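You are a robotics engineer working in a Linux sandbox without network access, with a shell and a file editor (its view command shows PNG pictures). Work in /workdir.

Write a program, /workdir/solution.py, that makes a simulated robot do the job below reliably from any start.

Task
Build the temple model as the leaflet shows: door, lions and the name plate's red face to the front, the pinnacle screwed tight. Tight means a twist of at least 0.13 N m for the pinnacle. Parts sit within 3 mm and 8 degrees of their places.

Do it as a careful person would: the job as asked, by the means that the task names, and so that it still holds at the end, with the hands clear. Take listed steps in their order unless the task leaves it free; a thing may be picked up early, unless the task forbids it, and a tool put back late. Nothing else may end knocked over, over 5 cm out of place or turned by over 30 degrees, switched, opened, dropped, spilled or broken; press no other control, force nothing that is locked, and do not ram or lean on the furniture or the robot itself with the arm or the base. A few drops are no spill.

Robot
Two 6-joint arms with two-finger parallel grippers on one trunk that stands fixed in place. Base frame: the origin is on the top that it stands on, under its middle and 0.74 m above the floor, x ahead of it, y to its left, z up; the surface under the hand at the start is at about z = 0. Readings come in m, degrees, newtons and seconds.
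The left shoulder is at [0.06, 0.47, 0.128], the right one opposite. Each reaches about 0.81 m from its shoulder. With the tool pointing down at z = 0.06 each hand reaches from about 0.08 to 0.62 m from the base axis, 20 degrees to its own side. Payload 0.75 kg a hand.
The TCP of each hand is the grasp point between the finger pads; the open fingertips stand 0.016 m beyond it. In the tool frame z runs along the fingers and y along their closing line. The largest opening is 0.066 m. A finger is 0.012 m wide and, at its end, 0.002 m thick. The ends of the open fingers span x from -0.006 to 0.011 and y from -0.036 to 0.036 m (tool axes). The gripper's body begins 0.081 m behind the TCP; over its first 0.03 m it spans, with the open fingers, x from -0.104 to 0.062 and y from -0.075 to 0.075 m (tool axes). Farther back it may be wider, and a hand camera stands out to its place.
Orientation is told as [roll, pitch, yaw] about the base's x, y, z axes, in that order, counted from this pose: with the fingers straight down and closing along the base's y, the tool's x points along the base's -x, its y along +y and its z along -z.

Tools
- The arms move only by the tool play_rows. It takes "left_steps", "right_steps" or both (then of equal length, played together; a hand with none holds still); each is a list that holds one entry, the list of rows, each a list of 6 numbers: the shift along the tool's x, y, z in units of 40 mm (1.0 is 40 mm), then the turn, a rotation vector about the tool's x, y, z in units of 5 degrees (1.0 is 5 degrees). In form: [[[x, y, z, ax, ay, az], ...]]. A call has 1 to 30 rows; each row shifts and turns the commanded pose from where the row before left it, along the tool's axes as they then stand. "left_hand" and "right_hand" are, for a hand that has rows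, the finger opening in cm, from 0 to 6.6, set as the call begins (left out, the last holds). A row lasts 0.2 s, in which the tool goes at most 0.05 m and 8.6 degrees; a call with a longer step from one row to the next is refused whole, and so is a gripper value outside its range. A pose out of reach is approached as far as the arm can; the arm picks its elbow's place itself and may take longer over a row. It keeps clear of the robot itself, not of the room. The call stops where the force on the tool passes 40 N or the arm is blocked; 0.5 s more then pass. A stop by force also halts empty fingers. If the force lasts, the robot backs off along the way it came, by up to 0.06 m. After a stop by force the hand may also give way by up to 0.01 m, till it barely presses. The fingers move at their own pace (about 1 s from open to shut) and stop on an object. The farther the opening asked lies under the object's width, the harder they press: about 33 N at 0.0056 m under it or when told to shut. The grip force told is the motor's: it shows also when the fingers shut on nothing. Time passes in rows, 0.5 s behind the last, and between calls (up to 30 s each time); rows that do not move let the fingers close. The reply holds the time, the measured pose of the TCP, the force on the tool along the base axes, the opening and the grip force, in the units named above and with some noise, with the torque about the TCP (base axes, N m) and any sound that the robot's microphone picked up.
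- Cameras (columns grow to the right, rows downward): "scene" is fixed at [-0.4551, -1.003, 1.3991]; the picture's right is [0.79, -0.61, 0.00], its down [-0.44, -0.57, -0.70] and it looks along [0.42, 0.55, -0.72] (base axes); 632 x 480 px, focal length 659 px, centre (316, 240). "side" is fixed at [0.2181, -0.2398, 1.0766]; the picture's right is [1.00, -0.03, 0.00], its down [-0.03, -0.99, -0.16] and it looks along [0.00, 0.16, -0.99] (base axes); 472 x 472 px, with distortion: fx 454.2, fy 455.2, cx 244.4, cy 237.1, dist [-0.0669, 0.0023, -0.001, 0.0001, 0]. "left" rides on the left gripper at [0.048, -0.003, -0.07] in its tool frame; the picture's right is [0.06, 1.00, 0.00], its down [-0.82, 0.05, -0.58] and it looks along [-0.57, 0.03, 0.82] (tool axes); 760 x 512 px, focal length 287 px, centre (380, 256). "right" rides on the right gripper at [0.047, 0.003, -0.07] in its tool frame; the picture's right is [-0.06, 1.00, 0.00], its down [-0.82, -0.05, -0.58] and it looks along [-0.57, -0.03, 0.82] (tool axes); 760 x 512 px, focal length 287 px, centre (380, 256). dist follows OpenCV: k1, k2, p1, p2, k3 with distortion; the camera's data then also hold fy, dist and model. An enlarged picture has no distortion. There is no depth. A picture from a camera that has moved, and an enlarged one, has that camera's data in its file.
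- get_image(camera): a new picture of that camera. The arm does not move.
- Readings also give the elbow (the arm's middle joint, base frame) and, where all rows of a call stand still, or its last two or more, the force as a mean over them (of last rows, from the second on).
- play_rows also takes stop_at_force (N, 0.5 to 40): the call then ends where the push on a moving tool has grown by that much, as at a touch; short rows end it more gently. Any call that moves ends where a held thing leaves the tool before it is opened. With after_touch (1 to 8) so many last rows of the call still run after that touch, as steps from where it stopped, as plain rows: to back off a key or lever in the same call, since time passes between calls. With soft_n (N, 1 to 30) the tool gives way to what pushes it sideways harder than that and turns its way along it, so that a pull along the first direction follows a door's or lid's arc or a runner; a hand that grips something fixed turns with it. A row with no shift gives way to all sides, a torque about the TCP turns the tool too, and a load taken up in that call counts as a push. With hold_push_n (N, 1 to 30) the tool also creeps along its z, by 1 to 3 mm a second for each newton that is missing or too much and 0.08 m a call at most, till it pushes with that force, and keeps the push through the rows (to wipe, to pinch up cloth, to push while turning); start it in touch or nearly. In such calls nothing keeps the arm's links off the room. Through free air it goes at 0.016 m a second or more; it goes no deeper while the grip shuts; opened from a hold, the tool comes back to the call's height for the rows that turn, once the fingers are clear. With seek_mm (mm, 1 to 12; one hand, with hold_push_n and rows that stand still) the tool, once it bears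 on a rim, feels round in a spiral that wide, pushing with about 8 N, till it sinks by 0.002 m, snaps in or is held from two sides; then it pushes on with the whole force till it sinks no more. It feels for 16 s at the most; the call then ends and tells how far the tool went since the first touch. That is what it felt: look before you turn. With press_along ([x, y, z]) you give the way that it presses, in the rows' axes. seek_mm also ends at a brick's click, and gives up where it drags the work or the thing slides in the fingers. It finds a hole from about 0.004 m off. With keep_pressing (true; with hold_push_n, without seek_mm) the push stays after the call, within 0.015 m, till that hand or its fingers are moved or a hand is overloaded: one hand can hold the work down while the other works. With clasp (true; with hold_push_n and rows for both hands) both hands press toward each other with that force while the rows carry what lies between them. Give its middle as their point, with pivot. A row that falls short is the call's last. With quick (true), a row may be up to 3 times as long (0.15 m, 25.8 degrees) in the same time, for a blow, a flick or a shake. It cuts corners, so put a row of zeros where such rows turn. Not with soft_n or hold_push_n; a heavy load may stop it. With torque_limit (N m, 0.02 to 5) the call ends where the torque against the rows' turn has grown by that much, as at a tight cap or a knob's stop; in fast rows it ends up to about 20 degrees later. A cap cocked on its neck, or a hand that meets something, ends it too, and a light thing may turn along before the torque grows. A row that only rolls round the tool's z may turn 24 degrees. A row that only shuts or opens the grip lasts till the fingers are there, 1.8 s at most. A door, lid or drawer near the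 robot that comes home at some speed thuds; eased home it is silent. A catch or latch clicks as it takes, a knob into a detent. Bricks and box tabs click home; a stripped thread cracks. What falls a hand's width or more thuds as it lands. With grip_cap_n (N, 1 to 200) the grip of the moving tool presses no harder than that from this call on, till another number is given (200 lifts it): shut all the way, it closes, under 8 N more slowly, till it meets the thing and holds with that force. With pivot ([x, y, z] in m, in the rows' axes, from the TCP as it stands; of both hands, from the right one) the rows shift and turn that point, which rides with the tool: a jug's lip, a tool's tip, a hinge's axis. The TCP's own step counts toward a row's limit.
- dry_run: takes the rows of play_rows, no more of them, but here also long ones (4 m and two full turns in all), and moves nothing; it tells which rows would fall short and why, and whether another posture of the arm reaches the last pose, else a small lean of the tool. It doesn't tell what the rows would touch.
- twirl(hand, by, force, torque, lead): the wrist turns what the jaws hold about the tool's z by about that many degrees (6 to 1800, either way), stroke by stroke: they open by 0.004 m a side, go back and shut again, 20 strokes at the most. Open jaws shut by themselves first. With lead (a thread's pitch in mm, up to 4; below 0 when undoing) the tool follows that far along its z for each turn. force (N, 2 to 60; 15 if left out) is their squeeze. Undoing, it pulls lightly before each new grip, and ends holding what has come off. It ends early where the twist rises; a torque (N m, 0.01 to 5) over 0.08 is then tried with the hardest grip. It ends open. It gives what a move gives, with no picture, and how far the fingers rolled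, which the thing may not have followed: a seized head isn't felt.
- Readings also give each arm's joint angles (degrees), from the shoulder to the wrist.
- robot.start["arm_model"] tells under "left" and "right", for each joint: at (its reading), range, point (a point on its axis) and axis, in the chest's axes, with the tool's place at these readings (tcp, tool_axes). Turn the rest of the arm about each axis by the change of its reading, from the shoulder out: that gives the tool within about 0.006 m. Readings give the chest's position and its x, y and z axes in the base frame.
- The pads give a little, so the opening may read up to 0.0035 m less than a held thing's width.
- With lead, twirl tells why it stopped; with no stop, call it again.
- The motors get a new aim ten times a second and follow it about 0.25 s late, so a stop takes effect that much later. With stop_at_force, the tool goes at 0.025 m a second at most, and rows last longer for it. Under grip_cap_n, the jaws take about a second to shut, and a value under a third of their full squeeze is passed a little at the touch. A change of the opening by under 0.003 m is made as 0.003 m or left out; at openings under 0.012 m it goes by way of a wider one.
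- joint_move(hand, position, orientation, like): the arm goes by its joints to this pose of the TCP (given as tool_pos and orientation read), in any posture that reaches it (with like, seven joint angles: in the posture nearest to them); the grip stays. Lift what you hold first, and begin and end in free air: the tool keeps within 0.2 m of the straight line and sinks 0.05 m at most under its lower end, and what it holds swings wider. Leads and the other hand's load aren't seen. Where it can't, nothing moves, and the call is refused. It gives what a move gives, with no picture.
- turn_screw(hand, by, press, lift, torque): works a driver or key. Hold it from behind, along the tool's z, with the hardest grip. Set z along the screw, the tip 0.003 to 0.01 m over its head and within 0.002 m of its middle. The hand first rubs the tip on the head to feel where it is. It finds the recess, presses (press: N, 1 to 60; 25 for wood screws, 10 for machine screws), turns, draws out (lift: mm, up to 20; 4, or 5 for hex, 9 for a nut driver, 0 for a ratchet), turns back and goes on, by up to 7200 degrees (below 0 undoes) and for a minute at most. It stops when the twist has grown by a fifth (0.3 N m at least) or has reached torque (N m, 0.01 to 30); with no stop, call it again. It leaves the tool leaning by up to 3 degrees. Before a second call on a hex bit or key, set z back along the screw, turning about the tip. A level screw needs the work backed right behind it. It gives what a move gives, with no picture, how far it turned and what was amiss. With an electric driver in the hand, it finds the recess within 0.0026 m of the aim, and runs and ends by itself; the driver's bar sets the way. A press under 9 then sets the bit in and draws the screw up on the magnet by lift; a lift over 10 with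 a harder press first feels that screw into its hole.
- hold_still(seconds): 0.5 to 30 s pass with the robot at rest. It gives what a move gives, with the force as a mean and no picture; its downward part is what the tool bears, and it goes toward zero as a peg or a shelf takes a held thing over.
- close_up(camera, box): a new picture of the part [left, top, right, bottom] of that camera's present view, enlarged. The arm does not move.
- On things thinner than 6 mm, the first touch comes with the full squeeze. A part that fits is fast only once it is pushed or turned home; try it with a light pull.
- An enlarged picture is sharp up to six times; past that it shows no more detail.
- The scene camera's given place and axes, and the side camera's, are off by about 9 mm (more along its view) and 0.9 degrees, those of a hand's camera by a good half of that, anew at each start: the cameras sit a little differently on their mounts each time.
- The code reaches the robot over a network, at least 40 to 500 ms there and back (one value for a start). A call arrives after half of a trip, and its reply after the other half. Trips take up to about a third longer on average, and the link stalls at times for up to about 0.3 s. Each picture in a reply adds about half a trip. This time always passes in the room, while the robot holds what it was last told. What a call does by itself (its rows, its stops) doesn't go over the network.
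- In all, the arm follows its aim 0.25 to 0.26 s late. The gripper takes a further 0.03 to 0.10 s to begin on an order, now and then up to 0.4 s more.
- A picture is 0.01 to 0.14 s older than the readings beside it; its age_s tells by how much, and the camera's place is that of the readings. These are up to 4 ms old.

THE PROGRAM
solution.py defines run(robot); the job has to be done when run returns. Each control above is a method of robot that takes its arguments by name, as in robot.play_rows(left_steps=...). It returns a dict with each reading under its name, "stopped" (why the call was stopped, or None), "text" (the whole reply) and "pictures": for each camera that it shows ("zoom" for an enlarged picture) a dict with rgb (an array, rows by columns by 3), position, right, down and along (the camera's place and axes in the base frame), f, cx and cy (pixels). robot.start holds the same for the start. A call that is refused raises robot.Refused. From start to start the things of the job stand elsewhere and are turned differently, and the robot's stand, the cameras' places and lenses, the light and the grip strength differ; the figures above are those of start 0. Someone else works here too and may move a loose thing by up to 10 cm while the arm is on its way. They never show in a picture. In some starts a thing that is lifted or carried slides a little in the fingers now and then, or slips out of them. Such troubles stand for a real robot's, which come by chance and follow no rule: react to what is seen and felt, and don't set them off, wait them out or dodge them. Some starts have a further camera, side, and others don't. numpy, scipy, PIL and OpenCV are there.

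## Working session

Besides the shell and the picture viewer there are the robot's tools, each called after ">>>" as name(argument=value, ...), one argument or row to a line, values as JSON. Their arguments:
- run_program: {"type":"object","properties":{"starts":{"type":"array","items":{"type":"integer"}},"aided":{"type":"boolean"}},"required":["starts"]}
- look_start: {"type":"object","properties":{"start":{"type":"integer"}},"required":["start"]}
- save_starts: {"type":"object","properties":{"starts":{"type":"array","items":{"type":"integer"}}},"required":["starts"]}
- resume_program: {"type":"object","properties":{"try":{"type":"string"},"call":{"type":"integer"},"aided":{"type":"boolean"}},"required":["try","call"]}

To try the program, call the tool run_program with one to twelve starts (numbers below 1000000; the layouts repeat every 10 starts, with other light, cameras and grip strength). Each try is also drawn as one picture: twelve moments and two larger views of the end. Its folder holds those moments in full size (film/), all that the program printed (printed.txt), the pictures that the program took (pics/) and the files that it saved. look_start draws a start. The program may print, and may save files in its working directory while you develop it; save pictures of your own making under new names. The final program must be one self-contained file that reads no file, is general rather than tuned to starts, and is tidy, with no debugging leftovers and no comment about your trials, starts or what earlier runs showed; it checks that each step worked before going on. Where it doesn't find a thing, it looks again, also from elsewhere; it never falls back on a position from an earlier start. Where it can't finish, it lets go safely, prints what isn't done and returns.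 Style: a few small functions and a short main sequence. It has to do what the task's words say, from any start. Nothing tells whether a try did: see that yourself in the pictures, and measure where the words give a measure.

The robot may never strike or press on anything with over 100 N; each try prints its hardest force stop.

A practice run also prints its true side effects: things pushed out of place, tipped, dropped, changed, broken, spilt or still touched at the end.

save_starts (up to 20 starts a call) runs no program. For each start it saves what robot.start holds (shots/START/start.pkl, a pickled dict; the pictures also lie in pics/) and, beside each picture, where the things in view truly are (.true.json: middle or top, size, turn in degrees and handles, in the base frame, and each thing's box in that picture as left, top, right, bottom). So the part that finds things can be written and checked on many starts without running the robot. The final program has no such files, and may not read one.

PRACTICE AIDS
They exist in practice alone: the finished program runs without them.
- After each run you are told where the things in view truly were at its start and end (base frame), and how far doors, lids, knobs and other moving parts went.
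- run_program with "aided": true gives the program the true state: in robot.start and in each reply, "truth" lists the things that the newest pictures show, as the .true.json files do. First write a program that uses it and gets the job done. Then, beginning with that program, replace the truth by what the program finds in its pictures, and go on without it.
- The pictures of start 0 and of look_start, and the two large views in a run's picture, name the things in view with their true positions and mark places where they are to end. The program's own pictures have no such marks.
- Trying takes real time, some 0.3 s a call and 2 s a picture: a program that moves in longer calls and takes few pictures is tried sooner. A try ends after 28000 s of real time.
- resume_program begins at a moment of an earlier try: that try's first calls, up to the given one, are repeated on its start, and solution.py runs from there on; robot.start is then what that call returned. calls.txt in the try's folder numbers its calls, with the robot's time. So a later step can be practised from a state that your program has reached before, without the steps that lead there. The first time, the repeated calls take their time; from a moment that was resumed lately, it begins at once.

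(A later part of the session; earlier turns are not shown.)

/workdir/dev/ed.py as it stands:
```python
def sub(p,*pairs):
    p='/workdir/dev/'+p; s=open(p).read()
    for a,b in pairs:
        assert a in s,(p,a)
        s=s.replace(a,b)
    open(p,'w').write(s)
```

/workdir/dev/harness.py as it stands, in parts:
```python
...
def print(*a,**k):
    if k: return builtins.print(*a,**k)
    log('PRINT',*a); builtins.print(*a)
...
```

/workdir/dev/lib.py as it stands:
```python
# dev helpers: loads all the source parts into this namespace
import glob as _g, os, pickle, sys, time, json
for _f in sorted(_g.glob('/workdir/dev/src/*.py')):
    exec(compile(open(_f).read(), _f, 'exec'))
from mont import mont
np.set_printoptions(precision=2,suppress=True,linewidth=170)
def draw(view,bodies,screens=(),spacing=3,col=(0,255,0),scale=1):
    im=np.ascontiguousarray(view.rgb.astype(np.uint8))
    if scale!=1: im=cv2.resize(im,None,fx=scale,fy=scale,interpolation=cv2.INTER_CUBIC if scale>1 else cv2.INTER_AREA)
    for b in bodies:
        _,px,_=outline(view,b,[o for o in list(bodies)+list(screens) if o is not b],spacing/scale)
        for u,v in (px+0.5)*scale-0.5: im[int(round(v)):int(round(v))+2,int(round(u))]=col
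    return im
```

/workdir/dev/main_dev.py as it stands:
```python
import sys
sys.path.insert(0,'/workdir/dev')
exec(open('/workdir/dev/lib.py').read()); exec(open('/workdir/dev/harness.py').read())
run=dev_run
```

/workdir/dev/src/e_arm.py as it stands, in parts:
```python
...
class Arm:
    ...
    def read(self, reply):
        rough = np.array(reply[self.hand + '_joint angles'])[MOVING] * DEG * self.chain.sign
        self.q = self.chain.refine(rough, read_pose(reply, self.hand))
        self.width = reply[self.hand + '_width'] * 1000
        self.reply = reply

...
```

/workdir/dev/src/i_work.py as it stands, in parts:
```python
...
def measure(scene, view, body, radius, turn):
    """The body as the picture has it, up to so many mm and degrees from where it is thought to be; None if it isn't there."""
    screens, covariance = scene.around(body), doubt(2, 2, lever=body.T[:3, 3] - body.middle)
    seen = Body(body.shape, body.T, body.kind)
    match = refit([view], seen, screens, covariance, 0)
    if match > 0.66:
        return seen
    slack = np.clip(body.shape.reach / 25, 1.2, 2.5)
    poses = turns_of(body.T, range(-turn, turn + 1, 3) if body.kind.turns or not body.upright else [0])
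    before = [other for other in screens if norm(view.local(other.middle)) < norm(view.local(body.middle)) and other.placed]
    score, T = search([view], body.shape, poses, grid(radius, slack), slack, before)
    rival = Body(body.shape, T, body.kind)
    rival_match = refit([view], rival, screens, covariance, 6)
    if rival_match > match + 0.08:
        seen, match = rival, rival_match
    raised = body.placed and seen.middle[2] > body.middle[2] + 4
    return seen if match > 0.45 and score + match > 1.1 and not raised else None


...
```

```bash
cd /workdir/dev; grep -n -A32 "^class Body" src/*.py | cut -d- -f3- | head -45; cat src/e_arm.py
```

```text
src/c_vision.py:21:class Body:
    """A shape at a pose in the room. A part that is built in has a seat, which is its pose in the base's frame."""

    def __init__(self, shape, T, kind=None):
        self.shape, self.T, self.kind, self.seat = shape, T, kind, None

    @property
    def placed(self):
        return self.seat is not None

    @property
    def middle(self):
        return apply(self.T, self.shape.middle)

    @property
    def points(self):
        return apply(self.T, self.shape.points)

    @property
    def upright(self):
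        return self.T[2, 2] > 0.9

    @property
    def lies_flat(self):
        return self.kind is PLATE and abs(self.T[2, 0]) > 0.55


class View:
    """A hand camera's picture, with the arm's angles and the shapes that rode before the lens."""

    def __init__(self, data, arm, q):
        self.rgb = np.asarray(data['rgb'], np.uint8)
        self.f, self.centre = data['f'], np.array([data['cx'], data['cy']]) - 0.5


# ---------------------------------------------------------------- one arm

SAG = np.array([0, -2.4, -1.4, -2.4, -1.3, 0]) * DEG
FRICTION = np.array([0.11, 0.08, 0.3, 0.14, 0.15, 0.16]) * DEG
LOAD_FRICTION = np.array([0, 1.42, 0, 0, 0, 0]) * DEG
SCATTER = 0.12 * DEG
SUBSETS = np.array(list(itertools.product((0, 1), repeat=6))[1:], float)
OPEN = 66


class Trouble(Exception):
    """A step did not work."""


class Arm:
    """Angles q are those that the motors read; poses are true ones, by way of the calibration.

    The calibration holds 6 joint offsets, 6 joints' flex, the camera's twist on its mount and the stand's twist."""

    SPREAD = np.r_[np.array([1, 1, 1, 3, 3, 3, 0.01, 1.2, 1.2, 1, 1, 0.01]) * DEG, 5, 5, 6, np.full(3, 0.5 * DEG),
                   1.5, 1.5, 1.5, np.full(3, 0.25 * DEG)]

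    def __init__(self, robot, hand):
        self.robot, self.hand, self.chain = robot, hand, Chain(robot.start, hand)
        self.mount = inv(read_pose(robot.start, hand)) @ camera_pose(robot.start['pictures'][hand])
        self.lens = {key: robot.start['pictures'][hand][key] for key in ('f', 'cx', 'cy')}
        self.errors, self.lead, self.load = np.zeros(24), np.zeros((2, 6)), None
        self.table = np.zeros(2)
        self.read(robot.start)
        self.aim = self.q

    def read(self, reply):
        rough = np.array(reply[self.hand + '_joint angles'])[MOVING] * DEG * self.chain.sign
        self.q = self.chain.refine(rough, read_pose(reply, self.hand))
        self.width = reply[self.hand + '_width'] * 1000
        self.reply = reply

    # -------- calibrated kinematics

    @property
    def stand(self):
        return nudged(pose(self.chain.shoulder), self.errors[18:]) @ pose(-self.chain.shoulder)

    def true_angles(self, q):
        return q + self.errors[:6] + self.errors[6:12] * self.chain.levers(q)

    def tool(self, q=None):
        return self.stand @ self.chain.forward(self.true_angles(self.q if q is None else q))

    @property
    def eye(self):
        """The camera's pose in the tool's frame."""
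        return nudged(self.mount, self.errors[12:18])

    def camera(self, q):
        return self.tool(q) @ self.eye

    def solve(self, T):
        q = self.chain.inverse(inv(self.stand) @ T)
        return 2 * q - self.true_angles(q)

    def sensitivity(self, q, point):
        """The twist, about a point, that each calibration value gives to the camera."""
        points, axes, T = self.chain.frames(self.true_angles(q))
        joints = np.c_[np.cross(axes, point - points), axes].T
        mount = carried(T[:3, :3], point - apply(T, self.eye[:3, 3]))
        return np.c_[joints, joints * self.chain.levers(q), mount, carried(np.eye(3), point - self.chain.shoulder)]

    @property
    def twist(self):
        """The torque (N m) against the wrist's clockwise turn."""
        return -np.dot(self.reply[self.hand + '_torque'], self.chain.forward(self.q)[:3, 2])

    @property
    def emptied(self):
        return self.load and self.width < min(3, 0.3 * self.load.width)

    def riders(self):
        held = [(self.load.shape, self.load.T)] if self.load else []
        return [(fingers(round(self.width)), np.eye(4))] + held

    # -------- pictures

    def picture(self, box):
        data = self.robot.close_up(camera=self.hand, box=box)['pictures']['zoom']
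        return View(data, self, self.chain.refine(self.q, camera_pose(data) @ inv(self.mount)))

    def snap(self, points, margin):
        """A picture, enlarged on these points of the room."""
        local = apply(inv(self.camera(self.q)), points)
        centre, depth = np.array([self.lens['cx'], self.lens['cy']]), np.maximum(local[:, 2:], 20)
        pixels, pad = local[:, :2] / depth * self.lens['f'] + centre, margin / depth * self.lens['f']
        low, high = np.clip((pixels - pad).min(0), 0, 2 * centre), np.clip((pixels + pad).max(0), 0, 2 * centre)
        half = centre * max(1 / 6, *((high - low) / 2 / centre))
        middle = np.clip((low + high) / 2, half, 2 * centre - half)
        return self.picture([int(round(v)) for v in (*(middle - half), *(middle + half))])

    # -------- motion

    def command(self, q, way):
        """The motors' aim that brings the joints to q when they move this way (-1 to 1)."""
        levers = self.chain.levers(q)
        down, up = self.lead + np.outer((-1, 1), FRICTION + LOAD_FRICTION * np.abs(levers))
        return q + SAG * levers + (up + down) / 2 + way * (up - down) / 2

    def sync(self):
        """Sets the commanded pose anew, in free air; rows only shift it, so that their errors add up."""
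        aim = self.command(self.q, 0)
        T = self.chain.forward(aim)
        angles = Rotation.from_matrix(T[:3, :3] @ DOWN).as_euler('xyz', degrees=True)
        like = np.insert(aim * self.chain.sign / DEG, 2, 0)
        with contextlib.suppress(self.robot.Refused):
            self.read(self.robot.joint_move(hand=self.hand, position=(T[:3, 3] / 1000).tolist(),
                                            orientation=angles.tolist(), like=like.tolist()))
            self.aim = aim

    def play(self, aims, **options):
        """Sends the motors through these aims, a row each; False if the robot stopped on the way."""
        rows = []
        for aim in aims:
            step = inv(self.chain.forward(self.aim)) @ self.chain.forward(aim)
            parts = int(max(norm(step[:3, 3]) / 46, norm(rotvec(step[:3, :3])) / DEG / 8.2)) + 1
            poses = [self.chain.forward(q) for q in np.linspace(self.aim, aim, parts + 1)]
            steps = [inv(a) @ b for a, b in zip(poses, poses[1:])]
            rows += [np.r_[s[:3, 3] / 40, rotvec(s[:3, :3]) / DEG / 5].round(6).tolist() for s in steps]
            self.aim = aim
        for first in range(0, len(rows), 30):
            self.read(self.robot.play_rows(**{self.hand + '_steps': [rows[first:first + 30]]}, **options))
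            stopped = self.reply['stopped']
            if stopped:
                self.read(self.robot.hold_still(seconds=1))
                self.aim = self.q
            if self.emptied:
                raise Trouble('the %s slipped out of the fingers' % self.load.kind.name)
            if stopped:
                return False
        return True

    def follow(self, path, speed=32.0, free=True, **options):
        """Goes through joint angles at up to so many mm a row. A free arm comes to rest at the end and learns its friction."""
        path = np.vstack([self.q] + [np.linspace(a, b, 7)[1:] for a, b in zip([self.q, *path], path)])
        poses = [self.chain.forward(q) for q in path]
        steps = np.array([gap(a, b) for a, b in zip(poses, poses[1:])])
        length = np.r_[0, np.cumsum(np.maximum(norm(steps[:, :3], axis=1) / speed, norm(steps[:, 3:], axis=1) / DEG / 7) + 1e-6)]
        count = int(length[-1] + min(1.5, 2 * length[-1])) + 1
        pace = np.minimum(1, (np.minimum(np.arange(count), np.arange(count)[::-1]) + 0.7) / 2.2)
        marks = np.r_[0, np.cumsum(pace)] / pace.sum() * length[-1]
        goals = np.array([np.interp(marks, length, column) for column in path.T]).T
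        ways = np.clip(np.diff(goals, axis=0) / (0.04 * DEG), -1, 1)
        aims = [self.command(q, way) for q, way in zip(goals[1:], ways)]
        if not self.play(aims + aims[-1:] + [self.command(path[-1], 0)] * free, **options):
            return False
        if free:
            self.learn(path[-1], ways[-1])
        return True

    def learn(self, goal, way):
        self.lead += 0.3 * np.clip(goal - self.q, -0.5 * DEG, 0.5 * DEG) * np.array([way <= -1, way >= 1])

    def line(self, T, start=None):
        """Joint angles along the straight way to a pose."""
        start = self.tool() if start is None else start
        twist = gap(T, start)
        shares = np.linspace(0, 1, int(norm(twist[:3]) / 12 + norm(twist[3:]) / DEG / 6) + 2)[1:]
        return self.solve(np.array([nudged(start, twist * share) for share in shares]))

    def settle(self, T, point, weight):
        """Nudges as few joints as will do till a point of the tool is where the pose has it, the weighted error under 1."""
        lead, errors = self.lead.copy(), [0] * 3
        for _ in range(10):
            error = weight @ gap(T @ pose(point), self.tool() @ pose(point))
            errors.append(norm(error))
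            if errors[-1] < 1:
                return True
            if min(errors[-4:]) > 3:
                break
            J = weight @ self.chain.jacobian(self.true_angles(self.q), point) * SUBSETS[:, None]
            steps = np.linalg.solve(J.transpose(0, 2, 1) @ J + np.eye(6) / (3 * DEG) ** 2, J.transpose(0, 2, 1) @ error[:, None])
            left = ((error - (J @ steps)[..., 0]) ** 2).sum(1) + (J ** 2).sum((1, 2)) * SCATTER ** 2 * 0.6
            step = steps[left.argmin(), :, 0]
            goal, way = self.q + step, np.sign(step.round(6))
            pulse = self.command(goal, np.where(way == 0, (0, -0.4, 0, 0, 0, 0), way))
            if not self.play([pulse, pulse, self.command(goal, 0)]):
                break
            self.learn(goal, way)
        self.lead = lead
        return False

    def relax(self):
        """Takes the push off what the hand bears on."""
        self.play([self.command(self.q, 0.5 * np.sign(self.aim - self.command(self.q, 0)))])

    def grip(self, width, force=200):
        self.play([self.aim], grip_cap_n=force, **{self.hand + '_hand': round(min(width, OPEN) / 10, 2)})
```

```bash
cd /workdir/dev; export OMP_NUM_THREADS=1 OPENBLAS_NUM_THREADS=1; python - <<'E'
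from ed import sub
sub('src/i_work.py',('''        seen, match = rival, rival_match
    raised''','''        seen, match = rival, rival_match
    elif match < 0.55 and norm(rival.middle - seen.middle) > 2:
        return None
    raised'''))
E
sed -n '/^def measure/,/^def learn/p' src/i_work.py; cat build.py; python build.py; python -c "
import ast;s=open('/workdir/solution.py').read();ast.parse(s);print(len(s.split('\n')),max(map(len,s.split('\n'))))"; head -30 ../solution.py; cp ../solution.py old/solution_036.py; cp -r src old/src_036
```

```text
def measure(scene, view, body, radius, turn):
    """The body as the picture has it, up to so many mm and degrees from where it is thought to be; None if it isn't there."""
    screens, covariance = scene.around(body), doubt(2, 2, lever=body.T[:3, 3] - body.middle)
    seen = Body(body.shape, body.T, body.kind)
    match = refit([view], seen, screens, covariance, 0)
    if match > 0.66:
        return seen
    slack = np.clip(body.shape.reach / 25, 1.2, 2.5)
    poses = turns_of(body.T, range(-turn, turn + 1, 3) if body.kind.turns or not body.upright else [0])
    before = [other for other in screens if norm(view.local(other.middle)) < norm(view.local(body.middle)) and other.placed]
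    score, T = search([view], body.shape, poses, grid(radius, slack), slack, before)
    rival = Body(body.shape, T, body.kind)
    rival_match = refit([view], rival, screens, covariance, 6)
    if rival_match > match + 0.08:
        seen, match = rival, rival_match
    elif match < 0.55 and norm(rival.middle - seen.middle) > 2:
        return None
    raised = body.placed and seen.middle[2] > body.middle[2] + 4
    return seen if match > 0.45 and score + match > 1.1 and not raised else None


def learn(scene, view, body, seen):
import glob
open('/workdir/solution.py','w').write('"""Builds the temple model: finds the parts with the hand cameras, sets them in and screws the pinnacle tight."""\n'+''.join(open(f).read() for f in sorted(glob.glob('/workdir/dev/src/*.py'))))
2284 142
"""Builds the temple model: finds the parts with the hand cameras, sets them in and screws the pinnacle tight."""
import collections
import contextlib
import copy
import functools
import itertools

import cv2
import numpy as np
from scipy.linalg import block_diag
from scipy.spatial import ConvexHull
from scipy.spatial.transform import Rotation

# ---------------------------------------------------------------- poses (mm, radians)

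DEG = np.pi / 180
UP = np.array([0.0, 0, 1])
RANDOM = np.random.default_rng(0)
inv, norm = np.linalg.inv, np.linalg.norm


def rot(vector):
    return cv2.Rodrigues(np.asarray(vector, float))[0]


def rotvec(R):
    return Rotation.from_matrix(R).as_rotvec()


def pose(p=(0, 0, 0), R=np.eye(3)):
```

```bash
cd /workdir/dev; cp main_dev.py ../solution.py
```

```text
(no output)
```

>>> run_program(
  starts=[160,161,162,163,164,165,166,167,168,169,175,177],
  aided=true,
)

```text
start 160: the program ran to its end; ended at 1567 s after 794 calls; force stops 0; side effects: none; picture: runs/036_start160/film.png
truly, at the start (base frame, m): stair middle [0.176, 0.106, 0.025], turned -74.0 degrees; guardian lion middle [0.292, 0.137, 0.025], turned -24.0 degrees; guardian lion middle [0.174, 0.184, 0.025], turned -53.0 degrees; little stupa middle [0.524, 0.204, 0.025], turned -70.0 degrees; little stupa middle [0.075, 0.014, 0.025], turned 23.0 degrees; name plate middle [0.468, 0.092, 0.02], turned -97.0 degrees; ground storey middle [0.381, 0.11, 0.041], turned -17.0 degrees; large roof middle [0.182, -0.268, 0.015], turned -105.0 degrees; middle storey middle [0.304, 0.198, 0.03], turned -52.0 degrees; middle roof middle [0.403, -0.248, 0.013], turned -85.0 degrees; top storey middle [0.109, -0.064, 0.032], turned 96.0 degrees; small roof middle [0.365, -0.427, 0.013], turned 147.0 degrees; lotus ring middle [0.442, -0.16, 0.004], turned 136.0 degrees; pinnacle middle [0.264, -0.385, 0.02], turned -120.0 degrees; slotted block middle [0.468, 0.092, 0.007], turned -97.0 degrees; temple base middle [0.278, -0.05, 0.033], turned -90.0 degrees
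truly, at the end (base frame, m): stair middle [0.248, -0.051, 0.037], turned -90.0 degrees; guardian lion middle [0.214, -0.013, 0.037], turned -90.0 degrees; guardian lion middle [0.214, -0.091, 0.037], turned -90.0 degrees; little stupa middle [0.214, -0.135, 0.037], turned 180.0 degrees; little stupa middle [0.214, 0.031, 0.037], turned 90.0 degrees; name plate middle [0.178, -0.05, 0.024], turned -90.0 degrees; ground storey middle [0.315, -0.051, 0.095], turned -93.0 degrees; large roof middle [0.315, -0.051, 0.111], turned 177.0 degrees; middle storey middle [0.315, -0.051, 0.155], turned 0.0 degrees; middle roof middle [0.314, -0.052, 0.16], turned 179.0 degrees; top storey middle [0.315, -0.051, 0.205], turned 3.0 degrees; small roof middle [0.314, -0.052, 0.207], turned -90.0 degrees; lotus ring middle [0.315, -0.051, 0.224], turned 81.0 degrees; pinnacle middle [0.315, -0.051, 0.248], turned -73.0 degrees; hand bell middle [0.61, -0.62, 0.068], turned -125.0 degrees; timber offcut middle [0.61, 0.53, 0.018], turned -55.0 degrees

start 161: the program ran to its end; ended at 1271 s after 776 calls; force stops 0; side effects: none; picture: runs/036_start161/film.png
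truly, at the start (base frame, m): stair middle [0.326, 0.087, 0.025], turned -86.0 degrees; guardian lion middle [0.151, 0.063, 0.025], turned -149.0 degrees; guardian lion middle [0.256, 0.079, 0.025], turned -114.0 degrees; little stupa middle [0.479, 0.178, 0.025], turned -60.0 degrees; little stupa middle [0.491, 0.004, 0.025], turned -11.0 degrees; name plate middle [0.396, 0.136, 0.02], turned -107.0 degrees; ground storey middle [0.144, -0.125, 0.041], turned -5.0 degrees; large roof middle [0.255, -0.353, 0.015], turned 176.0 degrees; middle storey middle [0.403, 0.26, 0.03], turned 112.0 degrees; middle roof middle [0.391, -0.355, 0.013], turned -88.0 degrees; top storey middle [0.413, 0.048, 0.032], turned -62.0 degrees; small roof middle [0.553, -0.526, 0.013], turned 123.0 degrees; lotus ring middle [0.354, -0.47, 0.004], turned 103.0 degrees; pinnacle middle [0.303, -0.506, 0.009], turned 116.0 degrees; temple base middle [0.329, -0.15, 0.033], turned -90.0 degrees; leaflet middle [0.619, -0.23, 0.133], turned -90.0 degrees
truly, at the end (base frame, m): stair middle [0.3, -0.149, 0.037], turned -90.0 degrees; guardian lion middle [0.265, -0.188, 0.037], turned -90.0 degrees; guardian lion middle [0.265, -0.11, 0.037], turned -90.0 degrees; little stupa middle [0.265, -0.232, 0.037], turned 0.0 degrees; little stupa middle [0.265, -0.067, 0.037], turned -90.0 degrees; name plate middle [0.229, -0.149, 0.024], turned -90.0 degrees; ground storey middle [0.365, -0.15, 0.095], turned -91.0 degrees; large roof middle [0.365, -0.15, 0.111], turned 89.0 degrees; middle storey middle [0.365, -0.15, 0.155], turned 92.0 degrees; middle roof middle [0.365, -0.15, 0.16], turned -88.0 degrees; top storey middle [0.366, -0.15, 0.205], turned -88.0 degrees; small roof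 middle [0.366, -0.15, 0.207], turned 88.0 degrees; lotus ring middle [0.366, -0.151, 0.224], turned 111.0 degrees; pinnacle middle [0.366, -0.15, 0.248], turned -6.0 degrees; timber offcut middle [0.66, 0.43, 0.018], turned -55.0 degrees

start 162: the program ran to its end; ended at 1384 s after 795 calls; force stops 0; side effects: none; picture: runs/036_start162/film.png
truly, at the start (base frame, m): stair middle [0.368, 0.041, 0.025], turned -83.0 degrees; guardian lion middle [0.171, 0.042, 0.025], turned -90.0 degrees; guardian lion middle [0.256, 0.142, 0.025], turned -122.0 degrees; little stupa middle [0.453, 0.117, 0.025], turned 179.0 degrees; little stupa middle [0.614, 0.089, 0.025], turned 4.0 degrees; name plate middle [0.519, 0.08, 0.02], turned -66.0 degrees; ground storey middle [0.061, -0.1, 0.041], turned -81.0 degrees; large roof middle [0.272, -0.354, 0.015], turned -88.0 degrees; middle storey middle [0.343, 0.196, 0.03], turned -107.0 degrees; middle roof middle [0.442, -0.325, 0.013], turned -91.0 degrees; top storey middle [0.061, 0.097, 0.032], turned -26.0 degrees; small roof middle [0.441, -0.46, 0.013], turned -45.0 degrees; lotus ring middle [0.088, -0.212, 0.004], turned 40.0 degrees; pinnacle middle [0.332, -0.512, 0.008], turned 55.0 degrees; temple base middle [0.328, -0.15, 0.033], turned -90.0 degrees; timber offcut middle [0.66, 0.43, 0.018], turned -55.0 degrees
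truly, at the end (base frame, m): stair middle [0.299, -0.151, 0.037], turned -90.0 degrees; guardian lion middle [0.264, -0.111, 0.037], turned -90.0 degrees; guardian lion middle [0.264, -0.189, 0.037], turned -90.0 degrees; little stupa middle [0.264, -0.068, 0.037], turned -90.0 degrees; little stupa middle [0.264, -0.233, 0.037], turned 90.0 degrees; name plate middle [0.228, -0.15, 0.024], turned -90.0 degrees; ground storey middle [0.365, -0.15, 0.095], turned -93.0 degrees; large roof middle [0.365, -0.15, 0.111], turned -93.0 degrees; middle storey middle [0.365, -0.15, 0.155], turned 178.0 degrees; middle roof middle [0.365, -0.151, 0.16], turned -93.0 degrees; top storey middle [0.365, -0.15, 0.205], turned -87.0 degrees; small roof middle [0.364, -0.15, 0.207], turned 179.0 degrees; lotus ring middle [0.364, -0.15, 0.224], turned 31.0 degrees; pinnacle middle [0.365, -0.15, 0.248], turned -82.0 degrees; timber offcut middle [0.66, 0.43, 0.018], turned -55.0 degrees

start 163: the program ran to its end; ended at 1297 s after 776 calls; force stops 0; side effects: none; picture: runs/036_start163/film.png
truly, at the start (base frame, m): stair middle [0.126, -0.061, 0.025], turned -69.0 degrees; guardian lion middle [0.142, 0.003, 0.025], turned 26.0 degrees; guardian lion middle [0.221, 0.185, 0.025], turned 166.0 degrees; little stupa middle [0.534, 0.113, 0.025], turned -129.0 degrees; little stupa middle [0.504, 0.243, 0.025], turned -139.0 degrees; name plate middle [0.596, -0.007, 0.02], turned -77.0 degrees; ground storey middle [0.337, 0.035, 0.041], turned -95.0 degrees; large roof middle [0.28, -0.368, 0.015], turned -88.0 degrees; middle storey middle [0.237, 0.099, 0.03], turned -99.0 degrees; middle roof middle [0.442, -0.349, 0.013], turned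 -150.0 degrees; top storey middle [0.404, 0.085, 0.032], turned 112.0 degrees; small roof middle [0.462, -0.542, 0.013], turned -161.0 degrees; lotus ring middle [0.198, -0.461, 0.004], turned 92.0 degrees; pinnacle middle [0.126, -0.342, 0.02], turned -92.0 degrees; temple base middle [0.328, -0.15, 0.033], turned -90.0 degrees; slotted block middle [0.596, -0.007, 0.007], turned -77.0 degrees
truly, at the end (base frame, m): stair middle [0.299, -0.15, 0.037], turned -90.0 degrees; guardian lion middle [0.264, -0.111, 0.037], turned -89.0 degrees; guardian lion middle [0.264, -0.189, 0.037], turned -90.0 degrees; little stupa middle [0.265, -0.068, 0.037], turned 180.0 degrees; little stupa middle [0.263, -0.234, 0.037], turned -90.0 degrees; name plate middle [0.228, -0.149, 0.024], turned -90.0 degrees; ground storey middle [0.365, -0.15, 0.095], turned -92.0 degrees; large roof middle [0.365, -0.15, 0.111], turned -92.0 degrees; middle storey middle [0.365, -0.15, 0.155], turned 1.0 degrees; middle roof middle [0.365, -0.151, 0.16], turned -179.0 degrees; top storey middle [0.365, -0.15, 0.205], turned 91.0 degrees; small roof middle [0.365, -0.15, 0.207], turned 177.0 degrees; lotus ring middle [0.365, -0.15, 0.224], turned -99.0 degrees; pinnacle middle [0.365, -0.15, 0.248], turned -20.0 degrees; timber offcut middle [0.66, 0.43, 0.018], turned -55.0 degrees

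start 164: the program ran to its end; ended at 1450 s after 800 calls; force stops 0; side effects: none; picture: runs/036_start164/film.png
truly, at the start (base frame, m): stair middle [0.148, -0.046, 0.025], turned -118.0 degrees; guardian lion middle [0.353, 0.061, 0.025], turned -36.0 degrees; guardian lion middle [0.28, 0.138, 0.025], turned -110.0 degrees; little stupa middle [0.138, -0.169, 0.025], turned -134.0 degrees; little stupa middle [0.328, 0.177, 0.025], turned -75.0 degrees; name plate middle [0.524, 0.032, 0.02], turned -119.0 degrees; ground storey middle [0.407, 0.217, 0.041], turned -39.0 degrees; large roof middle [0.234, -0.364, 0.015], turned -96.0 degrees; middle storey middle [0.519, 0.141, 0.03], turned 123.0 degrees; middle roof middle [0.351, -0.599, 0.013], turned -96.0 degrees; top storey middle [0.232, 0.076, 0.032], turned -94.0 degrees; small roof middle [0.389, -0.358, 0.013], turned -15.0 degrees; lotus ring middle [0.465, -0.509, 0.004], turned -70.0 degrees; pinnacle middle [0.188, -0.509, 0.02], turned -123.0 degrees; timber offcut middle [0.66, 0.43, 0.018], turned -55.0 degrees; temple base middle [0.328, -0.15, 0.033], turned -90.0 degrees
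truly, at the end (base frame, m): stair middle [0.299, -0.15, 0.037], turned -90.0 degrees; guardian lion middle [0.265, -0.111, 0.037], turned -90.0 degrees; guardian lion middle [0.264, -0.189, 0.037], turned -90.0 degrees; little stupa middle [0.264, -0.067, 0.037], turned -90.0 degrees; little stupa middle [0.264, -0.232, 0.037], turned 0.0 degrees; name plate middle [0.229, -0.15, 0.024], turned -90.0 degrees; ground storey middle [0.366, -0.15, 0.095], turned -91.0 degrees; large roof middle [0.366, -0.15, 0.111], turned 178.0 degrees; middle storey middle [0.366, -0.15, 0.155], turned 92.0 degrees; middle roof middle [0.365, -0.15, 0.16], turned -179.0 degrees; top storey middle [0.366, -0.15, 0.205], turned -85.0 degrees; small roof middle [0.366, -0.15, 0.207], turned -90.0 degrees; lotus ring middle [0.366, -0.151, 0.224], turned -80.0 degrees; pinnacle middle [0.366, -0.15, 0.248], turned 176.0 degrees; timber offcut middle [0.66, 0.43, 0.018], turned -55.0 degrees

start 165: the program ran to its end; ended at 1418 s after 860 calls; force stops 0; side effects: none; picture: runs/036_start165/film.png
truly, at the start (base frame, m): stair middle [0.139, -0.007, 0.025], turned -93.0 degrees; guardian lion middle [0.138, 0.105, 0.025], turned -85.0 degrees; guardian lion middle [0.331, 0.23, 0.025], turned 57.0 degrees; little stupa middle [0.153, -0.093, 0.025], turned 138.0 degrees; little stupa middle [0.253, 0.152, 0.025], turned 111.0 degrees; name plate middle [0.483, 0.122, 0.02], turned -72.0 degrees; ground storey middle [0.472, 0.238, 0.041], turned 139.0 degrees; large roof middle [0.28, -0.251, 0.015], turned -92.0 degrees; middle storey middle [0.408, 0.142, 0.03], turned 29.0 degrees; middle roof middle [0.425, -0.26, 0.013], turned -75.0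 degrees; top storey middle [0.255, 0.247, 0.032], turned -140.0 degrees; small roof middle [0.143, -0.242, 0.013], turned -80.0 degrees; lotus ring middle [0.446, -0.441, 0.004], turned 106.0 degrees; pinnacle middle [0.146, -0.372, 0.02], turned -93.0 degrees; temple base middle [0.329, -0.05, 0.033], turned -90.0 degrees; slotted block middle [0.483, 0.122, 0.007], turned -72.0 degrees
truly, at the end (base frame, m): stair middle [0.299, -0.049, 0.037], turned -90.0 degrees; guardian lion middle [0.264, -0.011, 0.037], turned -90.0 degrees; guardian lion middle [0.264, -0.089, 0.037], turned -90.0 degrees; little stupa middle [0.265, -0.132, 0.037], turned 180.0 degrees; little stupa middle [0.264, 0.033, 0.037], turned -180.0 degrees; name plate middle [0.229, -0.051, 0.024], turned -90.0 degrees; ground storey middle [0.365, -0.05, 0.095], turned -93.0 degrees; large roof middle [0.366, -0.049, 0.111], turned 177.0 degrees; middle storey middle [0.366, -0.05, 0.155], turned -92.0 degrees; middle roof middle [0.366, -0.05, 0.16], turned 177.0 degrees; top storey middle [0.365, -0.05, 0.205], turned 0.0 degrees; small roof middle [0.365, -0.05, 0.207], turned 90.0 degrees; lotus ring middle [0.365, -0.05, 0.224], turned -145.0 degrees; pinnacle middle [0.365, -0.05, 0.248], turned 39.0 degrees; timber offcut middle [0.66, 0.53, 0.018], turned -55.0 degrees; hand bell middle [0.66, -0.62, 0.068], turned -125.0 degrees
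the lion has slid in the fingers
the middle roof slipped out of the fingers

start 166: the program ran to its end; ended at 1227 s after 725 calls; force stops 0; side effects: none; picture: runs/036_start166/film.png
truly, at the start (base frame, m): stair middle [0.244, 0.015, 0.025], turned -89.0 degrees; guardian lion middle [0.361, 0.044, 0.025], turned -78.0 degrees; guardian lion middle [0.133, 0.073, 0.025], turned -130.0 degrees; little stupa middle [0.525, 0.209, 0.025], turned 100.0 degrees; little stupa middle [0.484, -0.052, 0.025], turned -101.0 degrees; name plate middle [0.526, 0.046, 0.02], turned -88.0 degrees; ground storey middle [0.497, 0.14, 0.041], turned -26.0 degrees; large roof middle [0.247, -0.372, 0.015], turned 92.0 degrees; middle storey middle [0.309, 0.207, 0.03], turned 164.0 degrees; middle roof middle [0.407, -0.398, 0.013], turned -153.0 degrees; top storey middle [0.162, -0.099, 0.032], turned -120.0 degrees; small roof middle [0.294, -0.572, 0.013], turned -6.0 degrees; lotus ring middle [0.45, -0.514, 0.004], turned 35.0 degrees; pinnacle middle [0.204, -0.485, 0.02], turned -124.0 degrees; temple base middle [0.328, -0.15, 0.033], turned -90.0 degrees; slotted block middle [0.526, 0.046, 0.007], turned -88.0 degrees
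truly, at the end (base frame, m): stair middle [0.299, -0.15, 0.037], turned -90.0 degrees; guardian lion middle [0.264, -0.11, 0.037], turned -90.0 degrees; guardian lion middle [0.264, -0.188, 0.037], turned -90.0 degrees; little stupa middle [0.264, -0.232, 0.037], turned -180.0 degrees; little stupa middle [0.264, -0.066, 0.037], turned 90.0 degrees; name plate middle [0.228, -0.149, 0.024], turned -90.0 degrees; ground storey middle [0.365, -0.15, 0.095], turned -93.0 degrees; large roof middle [0.366, -0.149, 0.111], turned 87.0 degrees; middle storey middle [0.365, -0.15, 0.155], turned 90.0 degrees; middle roof middle [0.365, -0.15, 0.16], turned 179.0 degrees; top storey middle [0.365, -0.149, 0.205], turned -179.0 degrees; small roof middle [0.365, -0.149, 0.207], turned -90.0 degrees; lotus ring middle [0.365, -0.15, 0.224], turned 36.0 degrees; pinnacle middle [0.365, -0.149, 0.248], turned 29.0 degrees

start 167: the program ran to its end; ended at 3205 s after 1518 calls; force stops 0; side effects: none; picture: runs/036_start167/film.png
truly, at the start (base frame, m): stair middle [0.257, 0.095, 0.025], turned -92.0 degrees; guardian lion middle [0.135, 0.075, 0.025], turned -103.0 degrees; guardian lion middle [0.347, 0.123, 0.025], turned -27.0 degrees; little stupa middle [0.416, 0.134, 0.025], turned 113.0 degrees; little stupa middle [0.298, 0.165, 0.025], turned 174.0 degrees; name plate middle [0.524, 0.177, 0.02], turned -94.0 degrees; ground storey middle [0.65, 0.172, 0.041], turned -15.0 degrees; large roof middle [0.05, -0.191, 0.015], turned 20.0 degrees; middle storey middle [0.06, 0.143, 0.03], turned -18.0 degrees; middle roof middle [0.271, -0.263, 0.013], turned 54.0 degrees; top storey middle [0.424, 0.257, 0.032], turned -108.0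 degrees; small roof middle [0.404, -0.433, 0.013], turned 29.0 degrees; lotus ring middle [0.221, -0.431, 0.004], turned 125.0 degrees; pinnacle middle [0.274, -0.417, 0.02], turned -102.0 degrees; temple base middle [0.328, -0.05, 0.033], turned -90.0 degrees; slotted block middle [0.524, 0.177, 0.007], turned -94.0 degrees
truly, at the end (base frame, m): stair middle [0.299, -0.051, 0.037], turned -90.0 degrees; guardian lion middle [0.264, -0.012, 0.037], turned -90.0 degrees; guardian lion middle [0.264, -0.09, 0.037], turned -90.0 degrees; little stupa middle [0.264, -0.134, 0.037], turned 0.0 degrees; little stupa middle [0.264, 0.032, 0.037], turned 180.0 degrees; name plate middle [0.228, -0.051, 0.024], turned -90.0 degrees; ground storey middle [0.365, -0.051, 0.095], turned -90.0 degrees; large roof middle [0.365, -0.051, 0.111], turned -90.0 degrees; middle storey middle [0.364, -0.051, 0.155], turned 0.0 degrees; middle roof middle [0.364, -0.052, 0.16], turned 0.0 degrees; top storey middle [0.364, -0.051, 0.205], turned -90.0 degrees; small roof middle [0.493, 0.103, 0.015], turned 166.0 degrees; lotus ring middle [0.221, -0.431, 0.004], turned 125.0 degrees; pinnacle middle [0.274, -0.417, 0.02], turned -102.0 degrees; hand bell middle [0.66, -0.62, 0.068], turned -125.0 degrees; timber offcut middle [0.66, 0.53, 0.018], turned -55.0 degrees
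the small roof slipped out of the fingers
the small roof can't be taken where it seems to be
the small roof is nowhere to be seen
the small roof can't be taken where it seems to be
the small roof is nowhere to be seen
the small roof can't be taken where it seems to be
the small roof can't be taken where it seems to be
the small roof is nowhere to be seen
the small roof can't be taken where it seems to be
the small roof is nowhere to be seen

start 168: the program ran to its end; ended at 1328 s after 767 calls; force stops 0; side effects: none; picture: runs/036_start168/film.png
truly, at the start (base frame, m): stair middle [0.108, -0.09, 0.025], turned -71.0 degrees; guardian lion middle [0.186, 0.072, 0.025], turned -32.0 degrees; guardian lion middle [0.221, 0.186, 0.025], turned -140.0 degrees; little stupa middle [0.487, -0.101, 0.025], turned 125.0 degrees; little stupa middle [0.44, 0.13, 0.025], turned 36.0 degrees; name plate middle [0.405, 0.022, 0.02], turned -94.0 degrees; ground storey middle [0.325, 0.065, 0.041], turned -73.0 degrees; large roof middle [0.248, -0.341, 0.015], turned -87.0 degrees; middle storey middle [0.377, 0.163, 0.03], turned -128.0 degrees; middle roof middle [0.45, -0.34, 0.013], turned -95.0 degrees; top storey middle [0.142, -0.008, 0.032], turned -54.0 degrees; small roof middle [0.428, -0.5, 0.013], turned 22.0 degrees; lotus ring middle [0.2, -0.472, 0.004], turned -95.0 degrees; pinnacle middle [0.338, -0.487, 0.02], turned -67.0 degrees; temple base middle [0.328, -0.15, 0.033], turned -90.0 degrees; timber offcut middle [0.66, 0.43, 0.018], turned -55.0 degrees
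truly, at the end (base frame, m): stair middle [0.299, -0.15, 0.037], turned -90.0 degrees; guardian lion middle [0.264, -0.11, 0.037], turned -90.0 degrees; guardian lion middle [0.263, -0.189, 0.037], turned -90.0 degrees; little stupa middle [0.264, -0.067, 0.037], turned 0.0 degrees; little stupa middle [0.264, -0.233, 0.037], turned 90.0 degrees; name plate middle [0.228, -0.15, 0.024], turned -90.0 degrees; ground storey middle [0.365, -0.15, 0.095], turned -92.0 degrees; large roof middle [0.366, -0.15, 0.111], turned -3.0 degrees; middle storey middle [0.365, -0.15, 0.155], turned 179.0 degrees; middle roof middle [0.365, -0.15, 0.16], turned 178.0 degrees; top storey middle [0.366, -0.15, 0.205], turned -88.0 degrees; small roof middle [0.365, -0.151, 0.207], turned 1.0 degrees; lotus ring middle [0.365, -0.15, 0.224], turned 179.0 degrees; pinnacle middle [0.366, -0.15, 0.248], turned -21.0 degrees

start 169: the program ran to its end; ended at 1457 s after 914 calls; force stops 0; side effects: none; picture: runs/036_start169/film.png
truly, at the start (base frame, m): stair middle [0.279, 0.114, 0.025], turned -77.0 degrees; guardian lion middle [0.278, 0.171, 0.025], turned -51.0 degrees; guardian lion middle [0.164, 0.234, 0.025], turned -110.0 degrees; little stupa middle [0.396, 0.166, 0.025], turned -45.0 degrees; little stupa middle [0.49, 0.079, 0.025], turned -26.0 degrees; name plate middle [0.505, 0.168, 0.02], turned -100.0 degrees; ground storey middle [0.404, 0.236, 0.041], turned 159.0 degrees; large roof middle [0.272, -0.257, 0.015], turned -96.0 degrees; middle storey middle [0.126, 0.039, 0.03], turned 100.0 degrees; middle roof middle [0.432, -0.282, 0.013], turned -126.0 degrees; top storey middle [0.144, 0.157, 0.032], turned -144.0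 degrees; small roof middle [0.342, -0.422, 0.013], turned -31.0 degrees; lotus ring middle [0.125, -0.336, 0.004], turned -61.0 degrees; pinnacle middle [0.232, -0.382, 0.008], turned -152.0 degrees; temple base middle [0.328, -0.05, 0.033], turned -90.0 degrees; slotted block middle [0.505, 0.168, 0.007], turned -100.0 degrees
truly, at the end (base frame, m): stair middle [0.299, -0.05, 0.037], turned -90.0 degrees; guardian lion middle [0.265, -0.012, 0.037], turned -90.0 degrees; guardian lion middle [0.264, -0.089, 0.037], turned -90.0 degrees; little stupa middle [0.265, 0.032, 0.037], turned 180.0 degrees; little stupa middle [0.264, -0.133, 0.037], turned 0.0 degrees; name plate middle [0.228, -0.049, 0.024], turned -90.0 degrees; ground storey middle [0.365, -0.05, 0.095], turned -92.0 degrees; large roof middle [0.365, -0.05, 0.111], turned 87.0 degrees; middle storey middle [0.366, -0.05, 0.155], turned -91.0 degrees; middle roof middle [0.366, -0.05, 0.16], turned 179.0 degrees; top storey middle [0.366, -0.05, 0.205], turned -178.0 degrees; small roof middle [0.366, -0.05, 0.207], turned 91.0 degrees; lotus ring middle [0.366, -0.051, 0.224], turned 73.0 degrees; pinnacle middle [0.366, -0.05, 0.248], turned -113.0 degrees; timber offcut middle [0.66, 0.53, 0.018], turned -55.0 degrees; hand bell middle [0.66, -0.62, 0.068], turned -125.0 degrees

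start 175: the program ran to its end; ended at 1441 s after 858 calls; force stops 0; side effects: none; picture: runs/036_start175/film.png
truly, at the start (base frame, m): stair middle [0.139, -0.007, 0.025], turned -93.0 degrees; guardian lion middle [0.138, 0.105, 0.025], turned -85.0 degrees; guardian lion middle [0.331, 0.23, 0.025], turned 57.0 degrees; little stupa middle [0.153, -0.093, 0.025], turned 138.0 degrees; little stupa middle [0.253, 0.152, 0.025], turned 111.0 degrees; name plate middle [0.483, 0.122, 0.02], turned -73.0 degrees; ground storey middle [0.472, 0.238, 0.041], turned 139.0 degrees; large roof middle [0.28, -0.251, 0.015], turned -92.0 degrees; middle storey middle [0.408, 0.141, 0.03], turned 29.0 degrees; middle roof middle [0.425, -0.26, 0.013], turned -75.0 degrees; top storey middle [0.255, 0.247, 0.032], turned -140.0 degrees; small roof middle [0.143, -0.242, 0.013], turned -80.0 degrees; lotus ring middle [0.446, -0.441, 0.004], turned 106.0 degrees; pinnacle middle [0.146, -0.372, 0.02], turned -93.0 degrees; temple base middle [0.328, -0.05, 0.033], turned -90.0 degrees; slotted block middle [0.483, 0.122, 0.007], turned -73.0 degrees
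truly, at the end (base frame, m): stair middle [0.299, -0.05, 0.037], turned -90.0 degrees; guardian lion middle [0.264, -0.012, 0.037], turned -90.0 degrees; guardian lion middle [0.264, -0.09, 0.037], turned -90.0 degrees; little stupa middle [0.264, -0.133, 0.037], turned -180.0 degrees; little stupa middle [0.264, 0.033, 0.037], turned 180.0 degrees; name plate middle [0.229, -0.051, 0.024], turned -90.0 degrees; ground storey middle [0.365, -0.05, 0.095], turned -93.0 degrees; large roof middle [0.365, -0.05, 0.111], turned 177.0 degrees; middle storey middle [0.366, -0.051, 0.155], turned -92.0 degrees; middle roof middle [0.366, -0.051, 0.16], turned -93.0 degrees; top storey middle [0.366, -0.051, 0.205], turned 1.0 degrees; small roof middle [0.365, -0.051, 0.207], turned 91.0 degrees; lotus ring middle [0.366, -0.05, 0.224], turned -63.0 degrees; pinnacle middle [0.366, -0.051, 0.248], turned 25.0 degrees; timber offcut middle [0.66, 0.53, 0.018], turned -55.0 degrees; hand bell middle [0.66, -0.62, 0.068], turned -125.0 degrees
the stair is not where it was
the lion slipped out of the fingers

start 177: the program ran to its end; ended at 1385 s after 796 calls; force stops 0; side effects: none; picture: runs/036_start177/film.png
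truly, at the start (base frame, m): stair middle [0.257, 0.095, 0.025], turned -92.0 degrees; guardian lion middle [0.135, 0.075, 0.025], turned -103.0 degrees; guardian lion middle [0.347, 0.123, 0.025], turned -27.0 degrees; little stupa middle [0.416, 0.134, 0.025], turned 113.0 degrees; little stupa middle [0.298, 0.165, 0.025], turned 174.0 degrees; name plate middle [0.524, 0.177, 0.02], turned -94.0 degrees; ground storey middle [0.65, 0.172, 0.041], turned -15.0 degrees; large roof middle [0.05, -0.191, 0.015], turned 20.0 degrees; middle storey middle [0.06, 0.143, 0.03], turned -18.0 degrees; middle roof middle [0.271, -0.263, 0.013], turned 54.0 degrees; top storey middle [0.424, 0.257, 0.032], turned -108.0 degrees; small roof middle [0.404, -0.433, 0.013], turned 29.0 degrees; lotus ring middle [0.221, -0.431, 0.004], turned 125.0 degrees; pinnacle middle [0.274, -0.417, 0.02], turned -102.0 degrees; temple base middle [0.328, -0.05, 0.033], turned -90.0 degrees; slotted block middle [0.524, 0.177, 0.007], turned -94.0 degrees
truly, at the end (base frame, m): stair middle [0.299, -0.051, 0.037], turned -90.0 degrees; guardian lion middle [0.264, -0.013, 0.037], turned -90.0 degrees; guardian lion middle [0.264, -0.09, 0.037], turned -90.0 degrees; little stupa middle [0.265, -0.135, 0.037], turned 1.0 degrees; little stupa middle [0.264, 0.032, 0.037], turned -90.0 degrees; name plate middle [0.229, -0.052, 0.024], turned -90.0 degrees; ground storey middle [0.365, -0.051, 0.095], turned -92.0 degrees; large roof middle [0.365, -0.051, 0.111], turned -93.0 degrees; middle storey middle [0.365, -0.051, 0.155], turned -1.0 degrees; middle roof middle [0.364, -0.052, 0.16], turned 178.0 degrees; top storey middle [0.365, -0.051, 0.205], turned 91.0 degrees;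 small roof middle [0.365, -0.051, 0.207], turned -180.0 degrees; lotus ring middle [0.364, -0.052, 0.224], turned -24.0 degrees; pinnacle middle [0.365, -0.051, 0.248], turned -143.0 degrees; hand bell middle [0.66, -0.62, 0.068], turned -125.0 degrees; timber offcut middle [0.66, 0.53, 0.018], turned -55.0 degrees
the middle roof slipped out of the fingers
```

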